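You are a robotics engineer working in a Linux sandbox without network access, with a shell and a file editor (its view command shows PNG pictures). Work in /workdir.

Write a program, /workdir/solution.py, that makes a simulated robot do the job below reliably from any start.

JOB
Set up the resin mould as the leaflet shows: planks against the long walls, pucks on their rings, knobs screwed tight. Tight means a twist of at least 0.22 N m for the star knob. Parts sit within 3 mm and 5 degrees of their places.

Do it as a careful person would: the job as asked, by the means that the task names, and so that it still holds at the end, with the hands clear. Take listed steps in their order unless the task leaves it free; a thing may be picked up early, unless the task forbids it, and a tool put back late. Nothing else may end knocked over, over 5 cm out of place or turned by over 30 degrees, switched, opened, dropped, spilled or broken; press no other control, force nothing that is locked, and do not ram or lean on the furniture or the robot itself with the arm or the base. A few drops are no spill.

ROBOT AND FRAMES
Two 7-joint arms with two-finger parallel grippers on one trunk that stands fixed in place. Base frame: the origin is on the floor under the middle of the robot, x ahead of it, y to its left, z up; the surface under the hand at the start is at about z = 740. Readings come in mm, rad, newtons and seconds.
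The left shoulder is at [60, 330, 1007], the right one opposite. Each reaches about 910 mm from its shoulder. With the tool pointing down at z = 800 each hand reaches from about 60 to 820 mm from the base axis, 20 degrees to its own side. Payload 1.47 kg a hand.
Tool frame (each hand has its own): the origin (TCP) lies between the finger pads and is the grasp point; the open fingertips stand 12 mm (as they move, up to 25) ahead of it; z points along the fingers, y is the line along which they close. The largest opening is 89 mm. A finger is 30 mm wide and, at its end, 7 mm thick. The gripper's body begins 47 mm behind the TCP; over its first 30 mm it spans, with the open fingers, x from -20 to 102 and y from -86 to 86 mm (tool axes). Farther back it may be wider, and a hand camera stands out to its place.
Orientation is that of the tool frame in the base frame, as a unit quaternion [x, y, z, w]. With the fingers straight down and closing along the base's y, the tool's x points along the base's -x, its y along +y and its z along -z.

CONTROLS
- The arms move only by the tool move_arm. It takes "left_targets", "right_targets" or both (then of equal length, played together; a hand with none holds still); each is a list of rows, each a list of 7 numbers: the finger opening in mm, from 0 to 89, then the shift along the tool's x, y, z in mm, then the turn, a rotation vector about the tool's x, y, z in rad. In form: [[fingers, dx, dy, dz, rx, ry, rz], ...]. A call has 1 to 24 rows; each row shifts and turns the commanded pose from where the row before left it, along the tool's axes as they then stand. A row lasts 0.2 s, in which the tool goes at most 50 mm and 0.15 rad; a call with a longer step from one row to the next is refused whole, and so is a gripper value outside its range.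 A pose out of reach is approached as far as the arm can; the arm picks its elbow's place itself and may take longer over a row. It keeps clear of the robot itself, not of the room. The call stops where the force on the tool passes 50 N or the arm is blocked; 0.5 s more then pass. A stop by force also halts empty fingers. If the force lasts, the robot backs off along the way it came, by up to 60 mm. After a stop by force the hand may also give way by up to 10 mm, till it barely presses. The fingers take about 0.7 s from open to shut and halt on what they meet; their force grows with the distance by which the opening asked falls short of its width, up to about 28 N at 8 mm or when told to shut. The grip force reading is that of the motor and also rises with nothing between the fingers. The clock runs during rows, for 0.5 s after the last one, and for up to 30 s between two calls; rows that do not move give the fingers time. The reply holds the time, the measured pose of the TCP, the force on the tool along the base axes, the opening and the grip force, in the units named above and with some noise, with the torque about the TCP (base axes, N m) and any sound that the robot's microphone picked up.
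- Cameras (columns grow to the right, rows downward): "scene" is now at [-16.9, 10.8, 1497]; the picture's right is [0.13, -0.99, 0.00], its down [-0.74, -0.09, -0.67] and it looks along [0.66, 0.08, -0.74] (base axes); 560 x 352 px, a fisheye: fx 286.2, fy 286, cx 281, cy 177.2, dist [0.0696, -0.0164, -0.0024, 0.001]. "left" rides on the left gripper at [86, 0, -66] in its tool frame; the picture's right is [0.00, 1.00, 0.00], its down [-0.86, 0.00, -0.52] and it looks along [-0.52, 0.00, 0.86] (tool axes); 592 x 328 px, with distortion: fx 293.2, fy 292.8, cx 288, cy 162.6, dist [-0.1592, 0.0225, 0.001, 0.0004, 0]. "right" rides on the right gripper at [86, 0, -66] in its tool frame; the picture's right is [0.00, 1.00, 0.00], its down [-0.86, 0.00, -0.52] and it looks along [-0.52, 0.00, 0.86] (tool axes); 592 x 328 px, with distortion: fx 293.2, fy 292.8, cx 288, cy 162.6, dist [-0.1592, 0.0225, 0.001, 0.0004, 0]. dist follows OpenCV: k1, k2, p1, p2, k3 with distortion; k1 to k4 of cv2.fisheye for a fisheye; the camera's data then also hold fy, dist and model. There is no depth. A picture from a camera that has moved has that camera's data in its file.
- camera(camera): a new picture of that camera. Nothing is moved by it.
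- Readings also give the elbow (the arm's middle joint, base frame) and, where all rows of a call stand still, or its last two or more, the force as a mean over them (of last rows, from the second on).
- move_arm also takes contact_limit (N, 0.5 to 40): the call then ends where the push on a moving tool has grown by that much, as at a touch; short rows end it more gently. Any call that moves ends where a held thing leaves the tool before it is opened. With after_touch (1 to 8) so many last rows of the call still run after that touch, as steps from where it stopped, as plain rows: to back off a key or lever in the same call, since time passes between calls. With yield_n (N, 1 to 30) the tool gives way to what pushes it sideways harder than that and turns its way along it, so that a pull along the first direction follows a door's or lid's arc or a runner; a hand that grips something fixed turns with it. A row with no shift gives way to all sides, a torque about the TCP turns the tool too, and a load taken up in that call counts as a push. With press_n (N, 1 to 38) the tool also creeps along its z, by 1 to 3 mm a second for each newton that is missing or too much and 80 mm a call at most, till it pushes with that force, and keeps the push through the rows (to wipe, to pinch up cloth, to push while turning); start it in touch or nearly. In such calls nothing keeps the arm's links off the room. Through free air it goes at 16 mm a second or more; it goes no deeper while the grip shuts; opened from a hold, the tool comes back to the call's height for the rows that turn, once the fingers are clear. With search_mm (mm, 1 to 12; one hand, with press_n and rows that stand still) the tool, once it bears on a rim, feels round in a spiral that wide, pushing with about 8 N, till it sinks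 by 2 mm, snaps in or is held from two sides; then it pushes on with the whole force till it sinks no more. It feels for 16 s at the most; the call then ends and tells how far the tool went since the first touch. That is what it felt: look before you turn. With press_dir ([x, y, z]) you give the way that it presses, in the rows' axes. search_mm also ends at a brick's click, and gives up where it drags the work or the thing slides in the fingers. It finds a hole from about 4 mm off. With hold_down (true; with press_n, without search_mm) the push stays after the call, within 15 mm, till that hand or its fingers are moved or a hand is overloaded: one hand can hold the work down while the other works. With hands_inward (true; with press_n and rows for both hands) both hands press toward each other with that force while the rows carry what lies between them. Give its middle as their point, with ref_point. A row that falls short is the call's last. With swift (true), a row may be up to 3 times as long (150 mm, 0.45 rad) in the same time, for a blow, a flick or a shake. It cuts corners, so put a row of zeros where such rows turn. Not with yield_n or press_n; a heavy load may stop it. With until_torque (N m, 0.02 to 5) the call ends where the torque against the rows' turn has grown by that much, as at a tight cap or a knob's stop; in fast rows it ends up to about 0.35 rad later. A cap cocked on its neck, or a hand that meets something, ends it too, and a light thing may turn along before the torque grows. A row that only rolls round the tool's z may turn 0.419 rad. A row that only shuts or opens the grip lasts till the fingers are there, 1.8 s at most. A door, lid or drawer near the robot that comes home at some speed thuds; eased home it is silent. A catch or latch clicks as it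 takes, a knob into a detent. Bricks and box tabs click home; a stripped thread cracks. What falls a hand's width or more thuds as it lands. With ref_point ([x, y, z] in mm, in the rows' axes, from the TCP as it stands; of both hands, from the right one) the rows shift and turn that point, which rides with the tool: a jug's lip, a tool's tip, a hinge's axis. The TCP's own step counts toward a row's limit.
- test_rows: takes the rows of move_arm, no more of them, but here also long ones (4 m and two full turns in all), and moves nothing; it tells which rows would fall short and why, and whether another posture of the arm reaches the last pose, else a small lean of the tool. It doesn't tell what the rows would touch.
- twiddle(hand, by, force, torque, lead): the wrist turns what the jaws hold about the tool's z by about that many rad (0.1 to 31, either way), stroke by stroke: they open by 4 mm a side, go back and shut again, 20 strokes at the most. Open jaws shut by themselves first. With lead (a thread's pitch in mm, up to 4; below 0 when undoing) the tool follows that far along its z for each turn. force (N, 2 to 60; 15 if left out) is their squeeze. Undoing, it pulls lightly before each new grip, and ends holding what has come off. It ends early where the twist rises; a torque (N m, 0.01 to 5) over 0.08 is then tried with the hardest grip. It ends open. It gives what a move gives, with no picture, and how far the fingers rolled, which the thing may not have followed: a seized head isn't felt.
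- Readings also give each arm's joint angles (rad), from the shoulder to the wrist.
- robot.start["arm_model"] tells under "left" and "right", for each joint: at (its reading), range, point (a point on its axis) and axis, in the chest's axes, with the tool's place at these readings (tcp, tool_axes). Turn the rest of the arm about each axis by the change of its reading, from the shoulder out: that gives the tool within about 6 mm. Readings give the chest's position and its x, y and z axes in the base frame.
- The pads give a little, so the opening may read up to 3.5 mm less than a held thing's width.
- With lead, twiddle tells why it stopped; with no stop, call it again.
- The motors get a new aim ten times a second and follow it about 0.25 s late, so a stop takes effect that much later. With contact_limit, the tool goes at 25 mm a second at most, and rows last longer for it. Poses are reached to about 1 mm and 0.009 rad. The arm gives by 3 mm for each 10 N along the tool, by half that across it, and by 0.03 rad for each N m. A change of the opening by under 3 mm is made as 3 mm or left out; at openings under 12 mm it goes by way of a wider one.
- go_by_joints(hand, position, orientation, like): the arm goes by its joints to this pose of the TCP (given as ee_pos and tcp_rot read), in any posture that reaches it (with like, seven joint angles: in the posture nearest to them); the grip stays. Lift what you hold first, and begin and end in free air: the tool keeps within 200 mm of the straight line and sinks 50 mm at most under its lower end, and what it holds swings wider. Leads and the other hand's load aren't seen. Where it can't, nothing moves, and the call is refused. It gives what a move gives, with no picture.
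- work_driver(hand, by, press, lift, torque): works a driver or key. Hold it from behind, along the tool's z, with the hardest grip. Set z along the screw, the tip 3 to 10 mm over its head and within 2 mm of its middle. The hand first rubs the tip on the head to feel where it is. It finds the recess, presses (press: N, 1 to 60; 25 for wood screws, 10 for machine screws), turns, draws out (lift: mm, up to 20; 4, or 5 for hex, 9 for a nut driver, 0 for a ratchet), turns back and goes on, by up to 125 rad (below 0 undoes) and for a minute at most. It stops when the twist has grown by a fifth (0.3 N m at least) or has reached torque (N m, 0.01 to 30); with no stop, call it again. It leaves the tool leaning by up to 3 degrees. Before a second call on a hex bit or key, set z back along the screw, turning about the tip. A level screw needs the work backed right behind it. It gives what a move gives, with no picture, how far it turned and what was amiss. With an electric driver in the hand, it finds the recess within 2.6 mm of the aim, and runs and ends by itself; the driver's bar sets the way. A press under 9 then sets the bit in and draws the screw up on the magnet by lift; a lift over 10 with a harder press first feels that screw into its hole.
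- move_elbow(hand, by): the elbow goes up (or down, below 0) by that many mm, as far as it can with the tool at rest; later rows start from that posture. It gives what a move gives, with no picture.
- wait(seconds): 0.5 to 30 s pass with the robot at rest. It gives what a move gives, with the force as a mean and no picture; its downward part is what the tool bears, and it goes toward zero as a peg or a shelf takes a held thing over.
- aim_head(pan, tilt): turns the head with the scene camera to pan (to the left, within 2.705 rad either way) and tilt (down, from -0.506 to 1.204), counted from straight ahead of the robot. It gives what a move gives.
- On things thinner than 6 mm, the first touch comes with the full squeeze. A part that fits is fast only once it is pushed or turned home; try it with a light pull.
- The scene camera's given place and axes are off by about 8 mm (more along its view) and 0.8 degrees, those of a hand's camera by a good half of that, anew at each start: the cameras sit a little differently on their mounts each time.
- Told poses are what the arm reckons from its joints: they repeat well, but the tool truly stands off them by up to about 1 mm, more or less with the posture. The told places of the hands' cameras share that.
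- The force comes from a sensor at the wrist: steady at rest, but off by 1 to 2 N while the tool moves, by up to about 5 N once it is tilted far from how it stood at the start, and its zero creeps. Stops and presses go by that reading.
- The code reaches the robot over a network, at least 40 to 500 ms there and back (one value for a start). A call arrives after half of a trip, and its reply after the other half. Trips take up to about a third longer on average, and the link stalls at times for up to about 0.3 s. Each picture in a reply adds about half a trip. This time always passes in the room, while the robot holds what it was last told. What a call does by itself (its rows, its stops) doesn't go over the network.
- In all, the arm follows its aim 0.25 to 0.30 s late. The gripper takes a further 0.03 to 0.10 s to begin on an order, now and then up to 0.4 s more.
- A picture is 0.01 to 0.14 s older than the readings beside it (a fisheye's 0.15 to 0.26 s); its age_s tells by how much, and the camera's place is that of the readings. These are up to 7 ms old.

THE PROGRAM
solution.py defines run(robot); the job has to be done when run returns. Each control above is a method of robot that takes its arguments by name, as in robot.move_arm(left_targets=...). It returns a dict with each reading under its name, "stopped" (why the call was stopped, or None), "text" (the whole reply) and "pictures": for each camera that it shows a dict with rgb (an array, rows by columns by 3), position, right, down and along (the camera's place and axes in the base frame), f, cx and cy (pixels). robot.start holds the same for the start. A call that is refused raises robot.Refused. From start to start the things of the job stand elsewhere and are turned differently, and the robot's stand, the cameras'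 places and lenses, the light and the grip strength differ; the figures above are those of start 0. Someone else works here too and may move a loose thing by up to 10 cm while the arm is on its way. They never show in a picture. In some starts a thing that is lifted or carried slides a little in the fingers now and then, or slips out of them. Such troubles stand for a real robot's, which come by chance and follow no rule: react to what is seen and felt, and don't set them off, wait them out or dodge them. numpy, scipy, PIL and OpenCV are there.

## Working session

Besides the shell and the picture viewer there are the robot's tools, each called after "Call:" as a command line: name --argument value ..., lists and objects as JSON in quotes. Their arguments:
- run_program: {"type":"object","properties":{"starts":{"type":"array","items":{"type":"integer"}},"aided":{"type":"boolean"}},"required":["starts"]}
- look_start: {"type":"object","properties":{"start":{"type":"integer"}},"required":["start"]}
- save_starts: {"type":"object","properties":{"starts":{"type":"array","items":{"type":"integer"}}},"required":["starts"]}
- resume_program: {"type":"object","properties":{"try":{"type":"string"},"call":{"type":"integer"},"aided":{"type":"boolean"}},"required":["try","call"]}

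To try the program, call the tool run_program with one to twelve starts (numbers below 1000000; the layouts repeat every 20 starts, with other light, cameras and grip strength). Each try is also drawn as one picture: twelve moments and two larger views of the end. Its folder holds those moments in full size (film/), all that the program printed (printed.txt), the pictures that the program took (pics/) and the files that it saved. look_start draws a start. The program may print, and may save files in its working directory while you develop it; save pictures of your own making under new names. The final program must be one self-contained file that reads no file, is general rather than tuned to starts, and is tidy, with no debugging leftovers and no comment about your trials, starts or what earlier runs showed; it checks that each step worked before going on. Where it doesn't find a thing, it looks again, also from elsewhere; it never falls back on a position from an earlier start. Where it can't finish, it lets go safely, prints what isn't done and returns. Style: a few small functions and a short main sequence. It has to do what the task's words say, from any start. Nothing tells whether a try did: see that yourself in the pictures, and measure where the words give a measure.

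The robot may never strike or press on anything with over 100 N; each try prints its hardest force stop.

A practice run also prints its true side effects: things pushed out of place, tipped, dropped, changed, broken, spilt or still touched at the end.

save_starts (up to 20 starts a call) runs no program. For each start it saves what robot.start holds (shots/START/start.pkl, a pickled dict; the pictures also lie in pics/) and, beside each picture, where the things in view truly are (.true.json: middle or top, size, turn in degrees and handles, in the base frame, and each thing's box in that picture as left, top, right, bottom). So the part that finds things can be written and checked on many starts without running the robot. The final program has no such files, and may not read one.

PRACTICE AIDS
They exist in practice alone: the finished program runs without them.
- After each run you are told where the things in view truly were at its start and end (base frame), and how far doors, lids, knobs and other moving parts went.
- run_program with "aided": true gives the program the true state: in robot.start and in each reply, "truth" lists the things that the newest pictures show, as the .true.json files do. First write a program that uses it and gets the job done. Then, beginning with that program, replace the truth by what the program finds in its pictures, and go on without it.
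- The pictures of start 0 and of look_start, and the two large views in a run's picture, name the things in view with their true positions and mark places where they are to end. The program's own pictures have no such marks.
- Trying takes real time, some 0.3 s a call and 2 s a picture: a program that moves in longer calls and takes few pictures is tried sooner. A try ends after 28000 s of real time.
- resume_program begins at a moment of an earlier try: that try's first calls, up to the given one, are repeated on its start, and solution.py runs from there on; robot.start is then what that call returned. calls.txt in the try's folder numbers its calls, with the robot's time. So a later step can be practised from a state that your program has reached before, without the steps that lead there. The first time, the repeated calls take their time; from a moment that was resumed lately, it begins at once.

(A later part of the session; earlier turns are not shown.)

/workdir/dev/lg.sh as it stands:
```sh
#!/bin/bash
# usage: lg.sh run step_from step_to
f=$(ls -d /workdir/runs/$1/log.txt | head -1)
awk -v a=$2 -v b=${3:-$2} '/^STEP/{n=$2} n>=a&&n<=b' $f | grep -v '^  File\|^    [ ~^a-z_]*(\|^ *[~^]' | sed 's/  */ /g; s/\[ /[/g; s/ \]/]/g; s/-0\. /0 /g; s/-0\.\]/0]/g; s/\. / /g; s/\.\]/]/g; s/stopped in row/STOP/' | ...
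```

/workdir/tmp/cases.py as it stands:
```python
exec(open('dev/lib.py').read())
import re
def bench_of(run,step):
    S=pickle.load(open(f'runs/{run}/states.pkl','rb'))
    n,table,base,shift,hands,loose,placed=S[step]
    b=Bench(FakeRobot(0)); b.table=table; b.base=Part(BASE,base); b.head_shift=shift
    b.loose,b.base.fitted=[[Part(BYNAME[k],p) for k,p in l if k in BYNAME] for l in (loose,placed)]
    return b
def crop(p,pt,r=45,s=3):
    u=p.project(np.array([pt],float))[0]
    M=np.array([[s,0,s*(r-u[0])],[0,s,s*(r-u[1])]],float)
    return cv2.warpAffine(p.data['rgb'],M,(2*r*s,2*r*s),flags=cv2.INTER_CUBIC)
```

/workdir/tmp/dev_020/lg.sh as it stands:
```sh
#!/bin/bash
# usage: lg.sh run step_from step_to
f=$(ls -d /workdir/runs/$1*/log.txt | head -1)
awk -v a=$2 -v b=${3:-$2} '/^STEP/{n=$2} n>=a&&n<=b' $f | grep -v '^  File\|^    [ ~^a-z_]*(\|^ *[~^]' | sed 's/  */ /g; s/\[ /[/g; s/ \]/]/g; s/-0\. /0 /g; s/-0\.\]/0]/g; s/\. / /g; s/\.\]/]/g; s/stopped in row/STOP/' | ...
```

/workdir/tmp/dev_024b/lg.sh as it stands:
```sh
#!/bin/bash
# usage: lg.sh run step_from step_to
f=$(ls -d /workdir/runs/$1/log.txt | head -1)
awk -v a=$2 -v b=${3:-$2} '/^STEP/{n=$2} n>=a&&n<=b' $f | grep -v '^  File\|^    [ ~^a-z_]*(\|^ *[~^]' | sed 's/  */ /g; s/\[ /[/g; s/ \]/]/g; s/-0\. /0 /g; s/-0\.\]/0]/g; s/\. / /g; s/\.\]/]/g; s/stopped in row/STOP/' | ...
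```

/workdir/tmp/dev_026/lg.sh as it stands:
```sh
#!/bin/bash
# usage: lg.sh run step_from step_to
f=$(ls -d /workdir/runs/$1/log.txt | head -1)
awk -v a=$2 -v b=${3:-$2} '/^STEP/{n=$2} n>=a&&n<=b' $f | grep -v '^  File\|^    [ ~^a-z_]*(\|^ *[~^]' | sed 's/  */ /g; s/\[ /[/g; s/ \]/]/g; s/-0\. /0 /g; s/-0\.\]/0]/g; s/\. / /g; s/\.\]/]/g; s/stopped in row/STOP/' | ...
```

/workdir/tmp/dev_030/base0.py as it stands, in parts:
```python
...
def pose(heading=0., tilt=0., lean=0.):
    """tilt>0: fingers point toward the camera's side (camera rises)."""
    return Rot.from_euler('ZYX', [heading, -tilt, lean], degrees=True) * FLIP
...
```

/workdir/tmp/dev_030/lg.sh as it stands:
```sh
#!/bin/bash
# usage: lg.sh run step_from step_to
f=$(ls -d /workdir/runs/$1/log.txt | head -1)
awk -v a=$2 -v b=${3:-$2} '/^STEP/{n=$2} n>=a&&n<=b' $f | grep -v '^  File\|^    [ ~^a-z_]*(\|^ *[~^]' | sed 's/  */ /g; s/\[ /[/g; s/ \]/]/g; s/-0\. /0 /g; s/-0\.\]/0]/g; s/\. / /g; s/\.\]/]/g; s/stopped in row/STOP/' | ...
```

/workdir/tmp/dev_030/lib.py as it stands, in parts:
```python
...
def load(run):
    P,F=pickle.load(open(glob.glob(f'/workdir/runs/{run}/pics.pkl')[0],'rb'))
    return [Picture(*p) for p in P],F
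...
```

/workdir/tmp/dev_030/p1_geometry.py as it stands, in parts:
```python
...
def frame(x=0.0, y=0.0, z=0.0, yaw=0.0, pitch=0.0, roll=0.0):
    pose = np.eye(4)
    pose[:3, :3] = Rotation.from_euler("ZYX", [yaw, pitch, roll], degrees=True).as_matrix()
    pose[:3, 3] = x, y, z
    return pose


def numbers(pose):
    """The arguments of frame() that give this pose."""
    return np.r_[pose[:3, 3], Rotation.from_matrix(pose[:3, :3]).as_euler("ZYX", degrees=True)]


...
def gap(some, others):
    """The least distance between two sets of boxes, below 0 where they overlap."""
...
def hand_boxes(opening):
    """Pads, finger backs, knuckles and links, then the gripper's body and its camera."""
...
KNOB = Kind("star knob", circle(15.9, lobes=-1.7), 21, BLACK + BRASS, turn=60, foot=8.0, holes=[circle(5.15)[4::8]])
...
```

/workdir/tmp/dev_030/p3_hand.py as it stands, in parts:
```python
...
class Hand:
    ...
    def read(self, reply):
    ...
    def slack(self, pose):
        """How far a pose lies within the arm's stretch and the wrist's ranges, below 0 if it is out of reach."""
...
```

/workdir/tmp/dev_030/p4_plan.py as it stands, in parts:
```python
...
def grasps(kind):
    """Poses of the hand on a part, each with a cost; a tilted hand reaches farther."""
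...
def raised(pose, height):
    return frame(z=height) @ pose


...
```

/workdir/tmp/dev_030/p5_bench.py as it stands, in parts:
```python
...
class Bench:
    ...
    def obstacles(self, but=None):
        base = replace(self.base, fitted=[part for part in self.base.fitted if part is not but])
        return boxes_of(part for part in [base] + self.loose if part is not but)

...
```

```bash
cd /workdir; dev/lg.sh 030_start82 5 5 | cut -c1-200 | head -150
```

```text
STEP 5 dark plank [44 0] call 202 base [690.6 56.6 -5.8]
 203 r 17 [-290.1 -609.3 260 -29.2 0 0] err [-2.2 0.8 -0.6 0 0 0.3] F [-0.3 0.1 -0.5] T [-1 -2 0] w 17.9 
TRUE short mould wall [679.0, -69.0, 773.0] -6.0 tilt 0 rel [1 -126 33]
 way left cost 17.4 grasp [-2.8 0 27.4 0 -10 0] goal [-80 480 0 0 0 0] slack 24 44 64.8 False
 207 l 9 [-105.5 492.2 124.4 -5.5 -10 0] err [-0.3 0.6 0.6 -0.4 0 0.2] F [-0.7 0.3 0.6] T [-3 -8 1] w 64.8 
 210 l 4 [23.9 479.9 124.4 -5.5 -10 0] err [-0.1 -0.2 -1 0.1 0.3 0] F [-0.8 0.4 0.2] T [-3 -12 1] w 64.8 
 refine 40 dark plank [30.7 482.7 0 -4.1] moved [3.7 3.5 1.3] 0.87
 way left cost 16.4 grasp [-2.8 0 27.4 0 -10 0] goal [-80 480 0 0 0 0] slack 20 44 64.8 False
 213 l 1 [27.9 482.9 124.4 -4.1 -10 0] err [1 -1 -0.2 0.1 0.1 -0.1] F [-0.8 0.2 0.7] T [-1 -10 1] w 64.8 
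 214 l 2 [27.9 482.9 58.4 -4.1 -10 0] err [0.2 0.4 -0.4 0.1 0 -0.1] F [-0.7 0.5 0.9] T [-5 -9 1] w 64.8 
 215 l 7 [27.9 482.9 27.4 -4.1 -10 0] err [-0.2 0.2 0.1 0.1 0 -0.1] F [-0.7 0.5 0.9] T [-6 -9 1] w 64.8 
 216 l 1 [27.8 483.1 27.5 -4.1 -10 -0.1] err [-0.2 0 -0.2 0 0 0.1] F [-1.1 0.3 0.9] T [-4 -25 -1] w 52.0 
 217 l 5 [27.5 483 124.3 -4.1 -10 0] err [0.1 -0.7 -19.6 0.1 0.2 0] F [-0.6 0.5 0.7] T [-5 -6 1] w 41.3 STOP 5 (left ha [-0.3 1 0.1 0.9 0 1.1 -0.5]
TROUBLE the dark plank slipped out
DO recover
 218 r 1 [-290.1 -609.2 260.4 -29.1 -0.1 0] err [0 0.1 -0.5 -0.1 0.1 0.1] F [-0.4 0.3 0.2] T [-3 -4 0] w 17.9 
 219 l 2 [27.6 482.3 137 -4.1 -9.8 0] err [-0.3 -0.1 -0.4 0 0 0.1] F [-0.5 0.3 0.8] T [-3 -6 0] w 0.0 
DO put_aside
 220 l 1 [27.5 483 124.3 -4.1 -10 0] err [0.2 -0.4 1 0.1 0.2 0.2] F [-0.7 0.4 1.4] T [-3 -8 0] w 0.0 
 221 l 4 [27.5 483 47.3 -4.1 -10 0] err [-0.3 0 -0.1 0.1 0 -0.3] F [-0.7 0.4 2.2] T [-5 -3 0] w 0.0 
 222 l 10 [27.5 483 23.3 -4.1 -10 0] err [0.1 0 23.9 0.1 -0.1 -0.2] F [-0.6 0.2 1.6] T [-2 -6 1] w 0.0 STOP 2 (left ha 
 223 l 1 [27.7 483 47.2 -4.1 -10.2 -0.2] err [0 0.1 0.6 0 0 0] F [-0.7 1 2] T [-2 -7 0] w 5.6 
 224 l 4 [27.5 483 124.3 -4.1 -10 0] err [-0.1 0.1 -0.2 0.2 -0.1 -0.2] F [-0.6 0.1 1.4] T [1 -6 2] w 6.1 
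 225 l 12 [-396 425.3 260 40.8 0 0] err [-1 0.8 -1.3 -0.3 -0.4 0.2] F [-0.7 0.3 1] T [-3 -10 1] w 6.1 
TRUE dark oak plank [769.0, 530.0, 750.0] -9.0 tilt 0 rel [30 479 10]
 base 41 [-0.4 0.3 -0.3] 0.85 0.86 True
STEP 5 dark plank [44 0] call 227 base [690.2 57 -6.2]
 way left cost 16.7 grasp [-2.8 0 27.4 0 -10 0] goal [-80 480 0 0 0 0] slack 27 45 64.8 False
 230 l 9 [-107.8 480.3 124.4 -2.9 -10 0] err [-0.1 0.3 -0.5 0 0.5 -0.3] F [-0.6 0.9 1.3] T [-10 -7 -1] w 64.8 
 233 l 4 [22.1 473.6 124.4 -2.9 -10 0] err [0.8 -0.4 0.7 0.2 -0.1 -0.2] F [-0.7 0.3 1.1] T [-1 -10 0] w 65.3 
 refine 44 dark plank [27.6 478 0 -3] moved [2.5 4.7 0] 0.9
 way left cost 15.6 grasp [-2.8 0 27.4 0 -10 0] goal [-80 480 0 0 0 0] slack 23 45 64.8 False
 236 l 1 [24.8 478.2 124.4 -3 -10 0] err [-0.8 -0.1 0.7 -0.4 -0.1 0.3] F [-0.8 0.1 0.8] T [1 -11 1] w 64.8 
 237 l 2 [24.8 478.2 58.4 -3 -10 0] err [0.6 0.3 0 0.2 0 -0.3] F [-0.8 0.4 1] T [-4 -11 0] w 64.8 
 238 l 7 [24.8 478.2 27.4 -3 -10 0] err [-0.2 0 0.3 0 0.2 0.3] F [-0.4 0.4 1.1] T [-4 -5 0] w 64.8 
 239 l 1 [24.7 478.2 27.7 -2.9 -9.8 0.3] err [-0.4 -0.4 -0.4 0 0 -0.1] F [-0.4 0.5 1.1] T [-3 -24 2] w 52.0 
 240 l 5 [24.3 478.2 124.3 -3 -9.8 0] err [-0.2 0.3 -1.5 0 0.1 0.2] F [-0.8 0.3 -1] T [-1 -9 0] w 52.0 
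 241 l 3 [-83.3 480 124.3 0 -9.8 0] err [0 1.1 1.2 0 -0.2 -0.3] F [-0.3 0.6 1.3] T [-6 -2 0] w 0.0 STOP 3 (left ha 
TROUBLE the left hand was stopped on its way
DO recover
 242 r 1 [-286 -611.2 259.9 -28.8 0 0.1] err [0 0 0 0 0 0] F [-0.4 0.4 -0.1] T [-4 -3 0] w 17.9 
 243 l 1 [-83.3 481.1 137 0 -10 -0.3] err [-0.1 -0.1 0 0 0.1 0] F [-0.8 0.5 1.1] T [-5 -8 0] w 0.0 
 244 l 9 [-398.1 422.6 260 41.2 0 0] err [-1.2 -1.1 -1.5 0 -0.4 -0.2] F [-0.9 0.3 1] T [-4 -13 0] w 0.0 
TRUE dark oak plank [710.0, 514.0, 750.0] -15.0 tilt 0 rel [-30 457 10]
 base 45 [-0.1 0.1 -0.1] 0.85 0.86 True
DO search
 247 l 15 [-11.8 386.3 208.2 -67.2 0 0] err [0.6 0.8 -2 -0.3 0.1 -0.4] F [-0.7 0.4 1.1] T [-3 -12 1] w 0.0 
 251 l 25 [-80.2 532.6 208.2 112.8 0 0] err [0 0.2 0.9 -0.1 0 0] F [-0.9 0 1] T [3 -13 2] w 0.0 
 refine 47 dark plank [7.2 475.4 0 -175.8] moved [7.5 -3.3 -175.8] 0.15
 refine 47 dark plank [-29.8 456 0 -9.3] moved [0 0.6 0.1] 0.92
STEP 5 dark plank [44 0] call 253 base [690.1 57 -6.2]
 254 l 10 [-398.4 422.1 260 41.2 0 0] err [-0.3 -0.9 -0.2 0 -0.1 0.1] F [-0.6 -0.1 0.8] T [3 -10 0] w 0.0 
 way left cost 10.7 grasp [0 0 25.2 0 0 0] goal [20 0 18 90 0 0] slack 51 13 64.8 True
 258 l 7 [-164.7 472.9 122.2 -9.4 0 0] err [-0.6 -0.3 1.4 -0.2 -0.1 -0.2] F [-0.6 0 0.8] T [4 -10 1] w 64.3 
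 261 l 4 [-36.5 451.7 122.2 -9.4 0 0] err [0 0 -0.9 -0.2 0.1 0.1] F [-0.6 0.4 0.5] T [-5 -9 1] w 64.3 
 refine 50 pale plank [7 353.6 0 -0.2] moved [-0.4 -0.3 0.5] 0.92
 refine 50 dark plank [-30.2 456 0 -9.2] moved [5.5 5.3 0.2] 0.88
 way left cost 9.5 grasp [0 0 25.2 0 0 0] goal [20 0 18 90 0 0] slack 44 13 64.8 True
 264 l 1 [-30.2 456 122.2 -9.2 0 0] err [0.4 -0.2 0.8 0 -0.1 0.2] F [-0.4 0.4 1.5] T [-3 -7 1] w 64.3 
 265 l 2 [-30.2 456 56.2 -9.2 0 0] err [0.2 -0.6 -1 0 0 0.1] F [-0.6 -0.1 0.7] T [3 -10 0] w 64.3 
 266 l 7 [-30.2 456 25.2 -9.2 0 0] err [0.1 -0.1 -0.2 0 0 -0.3] F [-1 0.5 0.7] T [-6 -16 0] w 64.3 
 267 l 1 [-30.1 455.9 25 -9.2 0 -0.3] err [0 0.2 0.2 0.1 -0.1 0] F [-0.7 -0.1 1.3] T [1 1 2] w 52.0 
 268 l 5 [-30.1 456 122.2 -9.2 -0.2 0] err [0.7 0 -0.4 0.1 0.3 0.2] F [-0.6 0.2 -0.9] T [0 -9 1] w 52.0 
 269 l 14 [20 0.1 122.2 90 -0.2 0] err [0.1 -0.4 0.9 -0.2 0 0.2] F [-0.6 -0.2 -0.4] T [4 -9 0] w 52.0 
 align 51 dark plank [-0.3 -0.5 0.1 -0.1 0 0.1] 0.67 
 align 51 dark plank [-0.4 -0.5 4.3 -0.1 0.4 -0.1] 0.72 
 base 51 [1.3 -3 0.1] 0.69 0.7 True
 272 l 2 [19.5 -2.7 88.2 90.1 1.8 -0.1] err [-0.5 0 -0.3 0.2 0 -0.1] F [-0.7 0.1 -0.8] T [1 -9 1] w 52.0 
 273 l 5 [19.5 -2.7 77.2 90.1 1.8 -0.1] err [0.4 0.3 0.4 0.2 0 -0.1] F [-0.6 0.2 -0.4] T [-1 -9 1] w 52.0 
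 274 l 4 [19.5 2.3 77.2 90.1 1.8 -0.1] err [0.3 0.1 0 -0.3 0.1 0] F [-0.7 0.3 -0.5] T [-1 -11 0] w 52.0 
 275 l 4 [19.5 1.3 73.1 90.1 -0.2 -0.1] err [0.2 -0.1 0.4 0.1 0 0.1] F [-0.5 0.3 -0.8] T [-2 -8 0] w 52.0 
 276 l 1 [19.5 0.3 73.1 90.1 -0.2 -0.1] err [0.2 -0.1 -0.2 0.1 0 0.1] F [-0.5 0.4 -0.5] T [-2 -8 0] w 52.0 
 277 l 6 [19.5 0.3 51.1 90.1 -0.2 -0.1] err [-0.3 0.3 -0.6 0.1 -0.1 -0.3] F [-0.5 0.8 -0.7] T [-9 -8 1] w 52.0 
 278 l 9 [19.2 0.7 50.5 90.1 -0.3 -0.4] err [-0.1 -0.4 -7.4 0 0.3 0] F [0.1 0.4 3.7] T [-18 0 0] w 52.0 
 279 l 1 [19.1 0.3 43.1 90.1 0.1 -0.4] err [-0.3 -0.1 -0.2 0 0 0] F [-0.5 0.1 0.8] T [0 -8 0] w 58.4 
 280 l 4 [19.5 0.3 122.1 90.1 -0.2 -0.1] err [-0.1 0.5 -2.7 0.2 -0.3 -0.1] F [-0.9 0.6 0.8] T [-5 -14 0] w 58.4 
 281 l 6 [-15.5 -15.6 137.7 90 -40 0] err [22.5 10.9 -12.8 -0.2 26.5 -0.1] F [-1.1 0.3 0.9] T [-6 -17 -4] w 0.0 [0.5 1.2 -0.3 0.4 0 1.6 1.9]
 282 l 4 [-15.5 -15.6 72.7 90 -40 0] err [17.9 9.6 46.4 -0.1 23.2 -0.4] F [-1.4 0.4 0.8] T [-6 -18 -6] w 0.0 [0.6 1.3 -0.3 0.3 0 1.6 1.9]
 284 l 39 [-15.5 -15.6 58.7 90 -40 0] err [-11.3 6.5 9.1 0 5.1 -0.9] F [-0.7 0.4 0.7] T [-9 -8 -6] w 0.0 
 285 l 17 [12.3 -15.6 58.7 90 -40 0] err [-39.2 6.4 9 -0.1 5.2 -0.8] F [-1 0.5 0.9] T [-11 -12 -9] w 0.0 [0.8 1.4 -0.5 0.5 0 1.6 2]
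 286 l 1 [8 -15.6 58.7 90 -40 0] err [-34.9 6.4 9 -0.1 5.2 -0.8] F [-1 0.5 0.8] T [-10 -11 -9] w 0.0 [0.8 1.4 -0.5 0.5 0 1.6 2]
 287 l 4 [8 -15.6 137.7 90 -40 0] err [-34.6 6.6 -68 -0.1 5.2 -0.8] F [-0.9 0.4 0.7] T [-8 -12 -9] w 0.0 [0.7 1.4 -0.5 0.5 0 1.6 2]
 base 52 [0.4 0 0.1] 0.61 0.7 True
 align 52 dark plank [0.2 2 -0.1 0.4 0 0] 0.14 
check dark plank [0.2 2 -0.1 0.4 0 0] 0.14
 290 l 1 [-63.3 3.6 81 89.9 -34.8 -0.8] err [-0.4 0.7 -0.3 0 -0.1 0.1] F [-1.1 0.2 1.2] T [-11 -13 -9] w 0.0 
 base 53 [0.5 2.4 0.4] 0.8 0.8 True
 align 53 dark plank [-0.4 2.4 -0.1 1 0.1 0] 0.18 
check dark plank [-0.4 2.4 -0.1 1 0.1 0] 0.18
 293 l 1 [-100.3 14.8 92 89.5 -34.9 -0.7] err [0.6 -0.4 0.6 -0.1 0.1 -0.1] F [-0.8 0.3 1.1] T [-12 -9 -7] w 0.0 
 base 54 [-0.7 -1 -0.1] 0.72 0.72 True
 align 54 dark plank [-1.2 0.5 0 -0.1 0 0] 0.26 
check dark plank [-1.2 0.5 0 -0.1 0 0] 0.26
 296 l 1 [-135.1 28 103.5 89.6 -34.9 -0.7] err [-0.7 -0.1 0.8 -0.1 0.1 -0.1] F [-0.8 0.4 0.7] T [-8 -10 -8] w 0.0 
TROUBLE the dark plank doesn't sit in its place
DO recover
 297 l 2 [-135.8 27.9 137 89.5 -34.8 -0.8] err [-0.1 0.7 -0.7 0.1 0 0] F [-1 0.4 0.8] T [-9 -13 -10] w 0.0 
 298 r 1 [-292.4 -607.3 259.9 -29.3 0 0.1] err [0 0.1 0 0 0 0] F [-0.4 0.2 -0.3] T [-1 -2 0] w 17.9 
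 299 l 13 [-395.9 427.3 260 40.7 0 0] err [2.3 -0.6 2.8 0 -0.1 0.2] F [-0.8 0.5 0.4] T [-4 -13 0] w 0.0 
TRUE long mould wall [611.0, 64.0, 774.0] -96.0 tilt 14 rel [-81 1 34]
TRUE dark oak plank [709.0, 53.0, 768.0] 84.0 tilt 0 rel [18 -1 28]
 base 55 [-1.1 1.3 -0.5] 0.86 0.86 True
STEP 5 dark plank [44 0] call 302 base [690.4 56.8 -6.2]
 way left cost 12.7 grasp [-4.2 0 46.5 0 -10 0] goal [14.6 -2.3 18 -29.6 0 0] slack 33 61 0.0 True
 305 l 13 [-72 64.3 143.5 -29.6 -10 0] err [-0.9 -0.7 -0.3 -0.2 0 -0.3] F [-1.1 0.4 0.2] T [-1 -13 1] w 0.0 
 308 l 4 [41 0 143.5 -29.6 -10 0] err [0.1 0.6 1.1 0 0.1 -0.3] F [-0.6 0.1 0.6] T [1 -8 1] w 0.0 
 refine 58 dark plank [31.5 -1.2 18 -89.9] moved [1 13.1 179.7] 0.46
 refine 58 dark plank [18.9 -2 16.8 89.9 -0.7 -0.1] moved [0.3 25.8 -0.4] 0.83
 way left cost 8.9 grasp [6.4 0 29 180 -20 0] goal [20 0 18 90 0 0] slack 34 33 64.8 True
 311 l 9 [19 134 127.7 -90.1 -19.3 0.1] err [-0.3 1.1 1 0.3 0 0.1] F [-0.3 0.4 0.8] T [3 -6 3] w 65.3 
 314 l 4 [18.8 4 127.7 -90.1 -19.3 0.1] err [-0.1 -0.1 -0.9 0.2 0.3 0] F [-0.6 0.2 0.3] T [3 -9 3] w 65.3 
 refine 60 dark plank [19.7 -1.8 16.8 90.3] moved [0.1 -0.9 0.3] 0.78
 refine 60 dark plank [18.6 -2.6 19.2 90.2 0 3.3] moved [-0.6 0.2 0.3] 0.66
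 way left cost 8.9 grasp [6.4 0 29 180 -20 0] goal [20 0 18 90 0 0] slack 34 33 64.8 True
 317 l 1 [19.7 4.2 127.7 -89.8 -19.3 0.1] err [0.3 0.6 -0.8 -0.2 0.2 0] F [-0.7 0 0.5] T [6 -11 4] w 65.3 
 318 l 2 [19.7 4.2 76.9 -89.8 -19.3 0.1] err [-0.1 -1 1 0.2 -0.3 -0.1] F [-0.8 -0.2 0.9] T [8 -12 4] w 65.3 
 319 l 7 [19.7 4.2 45.9 -89.8 -19.3 0.1] err [0.5 1.2 -0.7 0.2 0.3 0.3] F [-0.7 0.1 0.7] T [4 -12 4] w 65.3 
 320 l 1 [20.1 5.3 45.2 -89.6 -19 0.4] err [-0.3 -0.3 -0.2 -0.1 -0.2 -0.1] F [-0.9 0.1 0.5] T [13 -16 3] w 52.0 
 321 l 5 [19.9 5 55 -89.6 -19.2 0.2] err [-0.6 -0.2 0.1 -0.1 0.2 0] F [-0.6 0.2 -1.2] T [3 -9 3] w 52.0 
 322 l 4 [19.7 5 126.8 -89.8 -19.2 0.1] err [0.1 -0.3 0.6 0 -0.2 0.3] F [-1 0.6 -0.8] T [-2 -15 5] w 52.0 
 323 l 1 [20 7.2 125.1 -90 -19.9 0] err [0.3 0.9 -0.8 0 -0.1 -0.3] F [-0.6 0.1 -0.7] T [6 -9 3] w 52.0 
 align 61 dark plank [0.1 0 0 -0.1 -0.1 0] 0.54 
 align 61 dark plank [0.6 -0.2 6 -0.3 -1.3 0.2] 0.79 
 base 61 [0.4 -0.4 0.2] 0.81 0.81 True
 326 l 2 [20 10.1 91.4 -90 -17.9 0] err [-0.1 0.9 -0.2 0.1 -0.2 -0.1] F [-0.8 0.2 -0.9] T [4 -12 4] w 52.0 
 327 l 5 [20 10.1 80.4 -90 -17.9 0] err [0 -0.4 0.2 0.1 0.3 -0.1] F [-0.8 0.3 -0.8] T [3 -12 4] w 52.0 
 328 l 4 [20 5.1 80.4 -90 -17.9 0] err [0.4 -0.5 -0.4 -0.4 -0.1 -0.1] F [-0.7 0.5 -0.8] T [3 -12 5] w 52.0 
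 329 l 4 [20 6.1 76.1 -90 -19.9 0] err [-0.1 -0.4 0.3 0 0.1 -0.1] F [-0.4 0.3 -1.3] T [1 -6 2] w 52.0 
 330 l 1 [20 7.1 76.1 -90 -19.9 0] err [-0.3 0.5 -0.1 0 0.1 -0.1] F [-1 0.2 -1.1] T [3 -14 5] w 52.0 
 331 l 6 [20 7.1 54.1 -90 -19.9 0] err [0 0.1 0 0.3 -0.3 0.5] F [-0.6 0.3 -1] T [1 -10 3] w 52.0 
 332 l 9 [20 7.2 54.1 -89.7 -20.2 0.5] err [0.7 -0.5 -8.9 0.2 0.1 -0.1] F [-1.1 -0.8 3.5] T [16 3 4] w 52.0 
 333 l 1 [20.7 6.6 45.2 -89.5 -20.1 0.4] err [0 0.1 0 0 0.1 0.1] F [-1 0.3 0.7] T [2 -15 6] w 58.9 
 334 l 4 [20 7.1 125.1 -90 -19.9 0] err [-0.5 0.7 -2.3 -0.4 -0.3 -0.1] F [-0.5 0.5 0] T [-3 -9 2] w 58.9 
 335 l 2 [-15.5 4.2 136 -90 -10 0] err [0.7 1 -0.4 0 0.3 0.3] F [-0.6 0.2 0.6] T [2 -11 3] w 0.0 
 336 l 4 [-15.5 4.2 71 -90 -10 0] err [-0.3 -1.4 0.6 0 -0.3 0] F [-0.8 -0.2 1] T [6 -12 2] w 0.0 
 337 l 6 [-15.5 4.2 57 -90 -10 0] err [-0.3 0.5 -1.4 0 0.2 -0.3] F [-0.9 0.2 0.4] T [2 -14 3] w 0.0 
 338 l 12 [12.3 4.2 57 -90 -10 0] err [-0.7 -0.8 0.2 -0.1 -0.2 0.4] F [-0.8 0.5 0.6] T [0 -9 1] w 0.0 
 339 l 1 [8 4.2 57 -90 -10 0] err [0.7 0.7 0.3 0 0.2 -0.2] F [-0.5 0 0.6] T [4 -8 1] w 0.0 
 340 l 4 [8 4.2 136 -90 -10 0] err [-1 -0.7 -0.3 0 0.1 -0.1] F [-0.7 0.1 0.4] T [4 -11 2] w 0.0 
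 base 62 [-0.1 -0.3 0] 0.69 0.69 True
 align 62 dark plank [0.8 -0.6 -0.1 -0.3 0 0] 0.64 
check dark plank [0.8 -0.6 -0.1 -0.3 0 0] 0.64
```

```bash
cd /workdir; python3 - <<'E'
exec(open('tmp/cases.py').read())
b=bench_of('030_start82',19)
S=pickle.load(open('runs/030_start82/states.pkl','rb'))[19]
for h,(g,m,_,sh) in zip(b.hands,S[4]): h.shoulder=sh
for k in [p for p in b.base.fitted if p.kind is KNOB][:2]:
  obst=b.obstacles(but=k)
  for h in b.hands:
    for _,g in grasps(KNOB):
        s=''
        for yaw in range(-180,180,5):
            at=b.base.pose@frame(*k.pose[:3,3],yaw)@g
            sl=h.slack(at); hv=h.slack(raised(at,42))
            s+= '#' if min(sl,hv)>6 and gap(at@hand_boxes(46),obst)>2 else ('o' if sl>6 else '.')
        print(k.pose[:2,3],h.side,'%3d'%numbers(g)[4],s)
E
dev/lg.sh 030_start82 15 15 | cut -c1-170 | grep -v "^ *[0-9]* . 1 " | sed -n 1,60p
```

```text
[105.  68.] left   0 ........................................................................
[105.  68.] left -10 ........................................................................
[105.  68.] left -19 .........................##################o............................
[105.  68.] left -29 ......................########################o.........................
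[105.  68.] left -39 .....................#######.............######o........................
[105.  68.] right   0 ........................................................................
[105.  68.] right -10 ........................................................................
[105.  68.] right -19 ........................................................................
[105.  68.] right -29 ........................................................................
[105.  68.] right -39 .......................................o########........................
[105. -68.] left   0 ........................................................................
[105. -68.] left -10 ........................................................................
[105. -68.] left -19 ........................................................................
[105. -68.] left -29 ........................#################...............................
[105. -68.] left -39 ......................######.........######.............................
[105. -68.] right   0 ........................................................................
[105. -68.] right -10 ........................................................................
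[105. -68.] right -19 ....................................o##########oo.......................
[105. -68.] right -29 ................................####################o...................
[105. -68.] right -39 ..............................o######...........######..................
STEP 15 star knob [105 -68] call 751 base [688.7 56.8 -5.8]
 752 l 16 [-393.4 425.9 260 40.8 0 0] err [-0.5 -0.3 -0.4 0 -0.1 -0.1] F [-0.4 0.1 0.3] T [2 -5 0] w 53.1 
TRUE star knob [799.0, 114.0, 819.0] -25.0 tilt 0 rel [104 68 79]
 way right cost 10.2 grasp [-12.3 0 34.8 0 -30 0] goal [105 -68 69 20 0 0] slack 82 29 44 True
 755 r 24 [-175.5 -219.8 131.8 140.8 -30 0] err [-0.1 -0.5 -0.7 0.1 -0.1 0.4] F [0.7 0.7 0.7] T [-11 6 7] w 43.5 
 758 r 2 [-207.1 -258.5 131.8 140.8 -30 0] err [0.2 0.6 -0.2 -0.1 0 0.1] F [0.3 0.7 0.5] T [-11 4 5] w 43.5 
 refine 114 star knob [-207.7 -163.3 0 49.3] moved [-0.9 -0.4 -1.5] 0.9
 refine 114 star knob [-152.9 -225.6 0 26.1] moved [-0.7 -2.3 5.4] 0.9
 refine 114 star knob [-215.7 -251.8 0 -6.8] moved [0.5 -1.2 -27.5] 0.84
 way right cost 8.5 grasp [-12.3 0 34.8 0 -30 0] goal [105 -68 69 20 0 0] slack 44 29 44 True
 761 r 4 [-210.9 -263 131.8 113.2 -30 0] err [0 -0.3 0.3 -0.2 -0.2 -0.2] F [-0.1 1 0.2] T [-13 2 1] w 43.5 
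 762 r 2 [-210.9 -263 66.8 113.2 -30 0] err [0.4 -0.3 -0.3 0.5 -0.2 -0.2] F [0.1 0.9 0.5] T [-13 2 2] w 43.5 
 763 r 7 [-210.9 -263 34.8 113.2 -30 0] err [-0.4 0.5 -0.4 -0.2 0.3 0.1] F [-0.1 0.9 0.3] T [-12 1 2] w 43.5 
 765 r 5 [-211.1 -262.6 131.6 113.2 -29.7 0] err [-0.3 -0.6 0 -0.3 0 0.1] F [-0.1 0.9 -0.3] T [-10 1 1] w 32.0 
 766 r 13 [94 -72 145.6 20 -29.7 0] err [-0.2 2 0.6 0 -0.2 0.1] F [-1.6 0.4 -1.6] T [-1 -27 -7] w 32.0 
 align 115 star knob [0.5 -0.1 0 0 0 0] 0.38 
 align 115 star knob [1.6 0.1 7.3 0.1 2.3 0] 0.69 
 base 115 [-0.6 0.3 0.1] 0.85 0.85 True
 769 r 2 [93.4 -72.1 120.6 20 -29.7 0] err [0.1 -0.9 0.7 -0.1 -0.1 0.2] F [-1.2 0.5 -1.1] T [-3 -19 -5] w 32.0 
 770 r 5 [93.4 -72.1 110.6 20 -29.7 0] err [0.3 0.7 1.5 -0.1 0 0.2] F [-1.3 0.7 -0.2] T [-4 -24 -7] w 32.0 STOP 5 (right h 
 771 r 4 [93.4 -72.1 105.6 20 -29.7 0] err [0.3 0.9 6.5 0.2 0.1 -0.5] F [-1 1 -0.2] T [-4 -26 -6] w 32.0 STOP 4 (right h 
 773 r 2 [93.5 -72.2 103.8 20 -30 0] err [0 -0.1 0.2 0.4 0.2 0.1] F [-1.5 0.6 -1.4] T [-5 -27 -7] w 46.1 
 776 r 3 [93.5 -63.4 103.7 -20.1 -29.8 0.1] err [-0.3 -0.6 0.4 -0.1 -0.2 0] F [-1.9 0.1 0.7] T [-7 -18 4] w 32.0 
turned 40 of 40 False
 778 r 3 [95.6 -75.9 103.8 39.9 -30 0] err [-0.6 1.2 0.6 0 0 0.1] F [-1.3 0.8 -0.8] T [-5 -18 -9] w 46.4 
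 780 r 3 [94 -63.6 104.3 -20 -30 0.1] err [0.2 -1.1 0.1 0.1 0 -0.1] F [0.5 -0.7 -1.1] T [-16 5 5] w 32.0 
turned 60 of 60 False
 782 r 3 [95.6 -75.9 103.8 40 -30 0] err [0 -0.4 -0.6 -0.1 -0.1 -0.2] F [-1.4 0.1 -0.6] T [1 -20 -6] w 46.4 
 784 r 4 [93.9 -63.8 103.2 -20 -30.2 -0.1] err [0.1 -1.3 0.1 -0.3 0.1 0] F [-0.8 0 -1] T [-10 4 1] w 32.0 
turned 60 of 60 False
 786 r 3 [95.6 -75.8 103.8 39.7 -30 0] err [-0.2 0.6 -0.5 0.3 -0.1 -0.4] F [-1.3 0.7 -1.1] T [-3 -21 -10] w 46.1 
 788 r 3 [93.9 -63.8 103.2 -19.9 -29.8 -0.2] err [0.3 -1.4 -0.1 -0.1 0 0] F [-1.8 -3.8 0.4] T [-4 -3 -2] w 32.0 
turned 60 of 60 False
 790 r 3 [95.6 -75.9 103.8 40 -30 0] err [-0.1 0.2 1.2 0.2 0.1 -0.1] F [-0.4 0.9 -1.4] T [-3 -12 -8] w 46.4 
 792 r 3 [93.5 -63.7 104 -19.9 -29.9 0.1] err [0.2 -2 0.2 -0.1 0.3 0.1] F [0.1 -1 0.3] T [-11 -1 -2] w 32.0 
turned 60 of 60 False
 794 r 3 [95.6 -75.9 103.8 40 -30 0] err [-0.6 1.2 -0.6 -0.2 0 -0.4] F [-1.1 0.8 -1] T [-4 -19 -10] w 46.4 
 796 r 3 [93.4 -63.5 102.5 -20.2 -29.8 -0.3] err [0.4 -2.2 0.3 0.2 0.4 0] F [-2.9 -4.3 -1.1] T [-7 -4 0] w 32.0 
turned 60 of 60 False
 798 r 3 [95.6 -75.9 103.8 40.2 -30 0] err [-0.2 4.5 1.3 0 -0.1 0.3] F [-1.1 0.6 -0.9] T [-3 -18 -8] w 46.1 
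 800 r 4 [94.7 -63.8 104.5 -20.4 -30 0] err [0.3 -1.8 0.3 0.3 0.2 -0.2] F [-1.8 -5.5 0] T [-12 -21 -2] w 32.0 
turned 60 of 60 False
 802 r 3 [95.6 -75.9 103.8 40.2 -30 0] err [-2.2 5 -0.8 0.1 -0.3 -0.3] F [-1 0.1 -1] T [2 -17 -7] w 46.4 
 804 r 4 [94.7 -63.4 103.5 -20 -30.3 -0.4] err [-0.3 -1.4 0.2 0 0.4 -0.1] F [-0.2 -6.1 0.6] T [-5 -25 3] w 32.0 
turned 60 of 60 False
 806 r 3 [95.6 -75.9 103.8 39.9 -30 0] err [-2.9 5.7 -0.1 0.6 0.1 -0.2] F [-1.1 0.5 -1.3] T [0 -19 -8] w 46.4 
 808 r 3 [94.4 -62.7 103.9 -19.9 -30.1 -0.4] err [0 -1.3 0.1 0 0.4 0] F [2.3 -4.8 0.7] T [-7 -7 -1] w 32.0 
turned 60 of 60 False
 810 r 3 [95.6 -75.9 103.8 40 -30 0] err [-3.6 7.5 -2.3 0.8 0 -0.1] F [-1 1.3 -1.3] T [-9 -17 -10] w 46.4 
 812 r 4 [94.9 -62.6 102.9 -19.4 -30.2 -0.3] err [-0.4 -1 0.3 -0.3 0.4 -0.2] F [-2.6 -6.1 1.1] T [3 -21 -1] w 32.3 
turned 60 of 60 False
 814 r 3 [95.5 -75.8 103.8 39.6 -30 0] err [-2.4 7.3 0.3 0.4 -0.6 0] F [-1 1.7 -0.3] T [-15 -13 -12] w 46.4 
 816 r 3 [96.1 -63 103.2 -19.8 -30.2 -0.2] err [-1.3 -0.5 0.2 0.1 0.3 0] F [-4 -4.2 1.3] T [-6 -19 3] w 32.0 
turned 60 of 60 False
 818 r 3 [95.6 -75.9 103.8 40.1 -30 0] err [-1 3.9 -0.6 0.2 -0.4 0.3] F [-0.9 0.6 -0.9] T [-4 -16 -8] w 46.4 
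 820 r 4 [95.7 -62.3 103.1 -19.9 -30.5 0.1] err [-1.2 -0.8 0.3 0 0.3 -0.3] F [-4.6 -3.9 2.8] T [-8 -8 0] w 32.0 
turned 60 of 60 False
 822 r 3 [95.6 -75.9 103.8 39.9 -30 0] err [0.1 3.3 -1.4 0.1 -0.1 0.1] F [-0.9 0.5 -0.7] T [-2 -14 -7] w 46.4 
 824 r 3 [96.6 -62.6 102.8 -19.8 -30.2 -0.1] err [-1.4 -0.8 0.3 0.5 0.3 0] F [-4.5 -1.3 -0.3] T [-1 -8 0] w 32.0 
turned 59 of 60 False
```

```bash
cd /workdir; for x in "029_start69 15" "030_start79 15" "030_start83 14"; do echo "== $x"; set -- $x; dev/lg.sh $1 $2 $2 | cut -c1-170 | awk '/align .* star knob/{f=1} f{print; n++} /TROUBLE/{exit}' | head -24; done
```

```text
== 029_start69 15
 align 87 star knob [-1.7 0.3 0.2 0 0 0] 0.35 
 align 87 star knob [-0.7 0.1 6.2 0 0.3 0] 0.5 
 base 87 [-0.9 1.4 0.3] 0.67 0.7 True
 539 r 2 [99.5 -70.3 119.9 20 -19.6 0] err [0.1 -0.4 0.5 0.1 0.1 -0.2] F [0.5 0.5 1.2] T [-11 14 -2] w 32.0 
 540 r 5 [99.5 -70.3 109.9 20 -19.6 0] err [1.1 -1.4 3.7 0.1 0.2 -0.2] F [0.9 -1.4 2.8] T [-15 22 -1] w 32.0 STOP 5 (right h 
 541 r 17 [99.5 -70.3 112.4 20.1 -19.4 -0.1] err [1 -1.4 1.2 0.3 -0.4 -0.1] F [4.2 -2.5 2.4] T [-30 15 -3] w 32.0 
 542 r 2 [99.5 -70.3 109.9 20 -19.6 0] err [1 -1.4 3.7 0.2 -0.1 -0.3] F [4.2 -1 0.3] T [-12 14 1] w 32.0 STOP 2 (right h 
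 543 r 17 [99.5 -70.3 112.4 20.2 -19.7 -0.2] err [0.4 -1.5 1.2 -0.3 -0.1 0.1] F [1.2 -4.5 2.2] T [-22 7 -1] w 32.0 
 544 r 2 [99.5 -70.3 109.9 20 -19.6 0] err [0.4 -1.5 3.6 0 -0.4 -0.1] F [1.1 -0.7 1.7] T [-12 12 -4] w 32.0 STOP 2 (right h 
 545 r 17 [99.5 -70.3 112.3 20 -20 -0.1] err [0.4 -1.3 1.2 0 0 0] F [-0.9 -2.9 3.9] T [-6 15 1] w 32.0 
 546 r 2 [99.5 -70.3 109.9 20 -19.6 0] err [0.4 -1.3 3.6 -0.1 -0.2 -0.2] F [0.7 -1.6 2.2] T [-14 13 -4] w 32.0 STOP 2 (right h 
TROUBLE the star knob doesn't go in
== 030_start79 15
 align 89 star knob [-0.4 0 0.1 0.1 0 0] 0.55 
 align 89 star knob [0.2 0 4.5 0.1 -1.5 0.1] 0.67 
 base 89 [-0.3 0 0] 0.84 0.84 True
 528 r 2 [101.6 -69.2 119 19.9 -10 0] err [0.1 -0.5 0.4 0.1 0.1 -0.3] F [0.2 0.6 0.1] T [-9 6 -2] w 32.1 
 529 r 5 [101.6 -69.2 109 19.9 -10 0] err [0 -0.5 3.4 0 0.1 -0.2] F [-0.2 0.1 0.2] T [-12 6 -1] w 32.1 STOP 5 (right h 
 530 r 17 [101.6 -69.2 111.2 20 -9.9 -0.2] err [-0.2 -0.7 1.2 -0.1 -0.1 0.2] F [0 -1.8 2.5] T [-17 2 -2] w 32.1 
 531 r 2 [101.6 -69.2 109 19.9 -10 0] err [-0.4 -0.8 3.4 0 -0.1 0.1] F [0.1 -0.6 0.9] T [-16 1 -2] w 32.1 STOP 2 (right h 
 532 r 17 [101.6 -69.2 111.2 19.9 -10.1 0.1] err [0.4 -0.3 1.5 -0.1 0 -0.1] F [-1.7 -2.2 3] T [-17 11 -2] w 32.1 
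 533 r 2 [101.6 -69.2 109 19.9 -10 0] err [0 -0.1 3.7 -0.2 0 -0.2] F [-0.1 -1.9 1.2] T [-16 4 -2] w 32.1 STOP 2 (right h 
 534 r 17 [101.6 -69.2 111.5 19.7 -10 -0.2] err [0.2 -0.5 0.9 0.3 0 0.1] F [-1.2 -2.8 2.7] T [-18 3 -3] w 32.1 
 535 r 2 [101.6 -69.2 109 19.9 -10 0] err [0 -0.3 3.4 0 0.1 -0.3] F [-0.6 -1.9 1.1] T [-16 2 -3] w 32.1 STOP 2 (right h 
TROUBLE the star knob doesn't go in
== 030_start83 14
 align 94 star knob [-0.1 0 0 0 0 0] 0.57 
 align 94 star knob [-0.3 -0.1 3.5 0 0.1 0] 0.54 
 base 94 [-0.4 1.2 -0.2] 0.84 0.84 True
 489 l 2 [97.9 70.6 120.5 -20 -19.6 0] err [0.1 -0.5 0.6 -0.2 0.3 0.1] F [-0.1 1.3 0.3] T [-19 1 -10] w 32.0 
 490 l 5 [97.9 70.6 110.5 -20 -19.6 0] err [1.1 -0.7 4.8 -0.2 0 0.2] F [0.8 0.6 -0.4] T [-16 -1 -9] w 32.0 STOP 5 (left ha 
 491 l 17 [97.9 70.6 114.1 -20.2 -19.6 0.2] err [0.3 -0.3 2 0.2 -0.4 -0.3] F [3.2 -1.6 2.2] T [-24 -14 -8] w 32.0 
 492 l 3 [97.9 70.6 110.5 -20 -19.6 0] err [0.3 -0.2 5.8 0.1 -0.3 -0.3] F [2.8 -0.4 2] T [-19 -12 -7] w 32.0 STOP 3 (left ha 
 493 l 17 [97.9 70.6 115.1 -19.9 -19.9 -0.3] err [0.1 -0.4 1.4 0 0.2 0.1] F [3.5 -1.2 2.2] T [-26 -15 -10] w 32.0 
 494 l 3 [97.9 70.6 110.5 -20 -19.6 0] err [-0.3 0 6.4 0.1 -0.3 -0.3] F [3.4 -1 1.5] T [-26 -12 -10] w 32.0 STOP 2 (left ha 
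 495 l 17 [97.9 70.6 115.7 -19.9 -19.9 -0.3] err [0.2 -0.4 0.7 0 0.2 0.2] F [3.7 -1.5 2] T [-23 -16 -8] w 32.0 
 496 l 3 [97.9 70.6 110.5 -20 -19.6 0] err [-0.1 0 6.4 0 0 -0.1] F [3 -1.2 2.2] T [-24 -12 -9] w 32.0 STOP 3 (left ha 
TROUBLE the star knob doesn't go in
```

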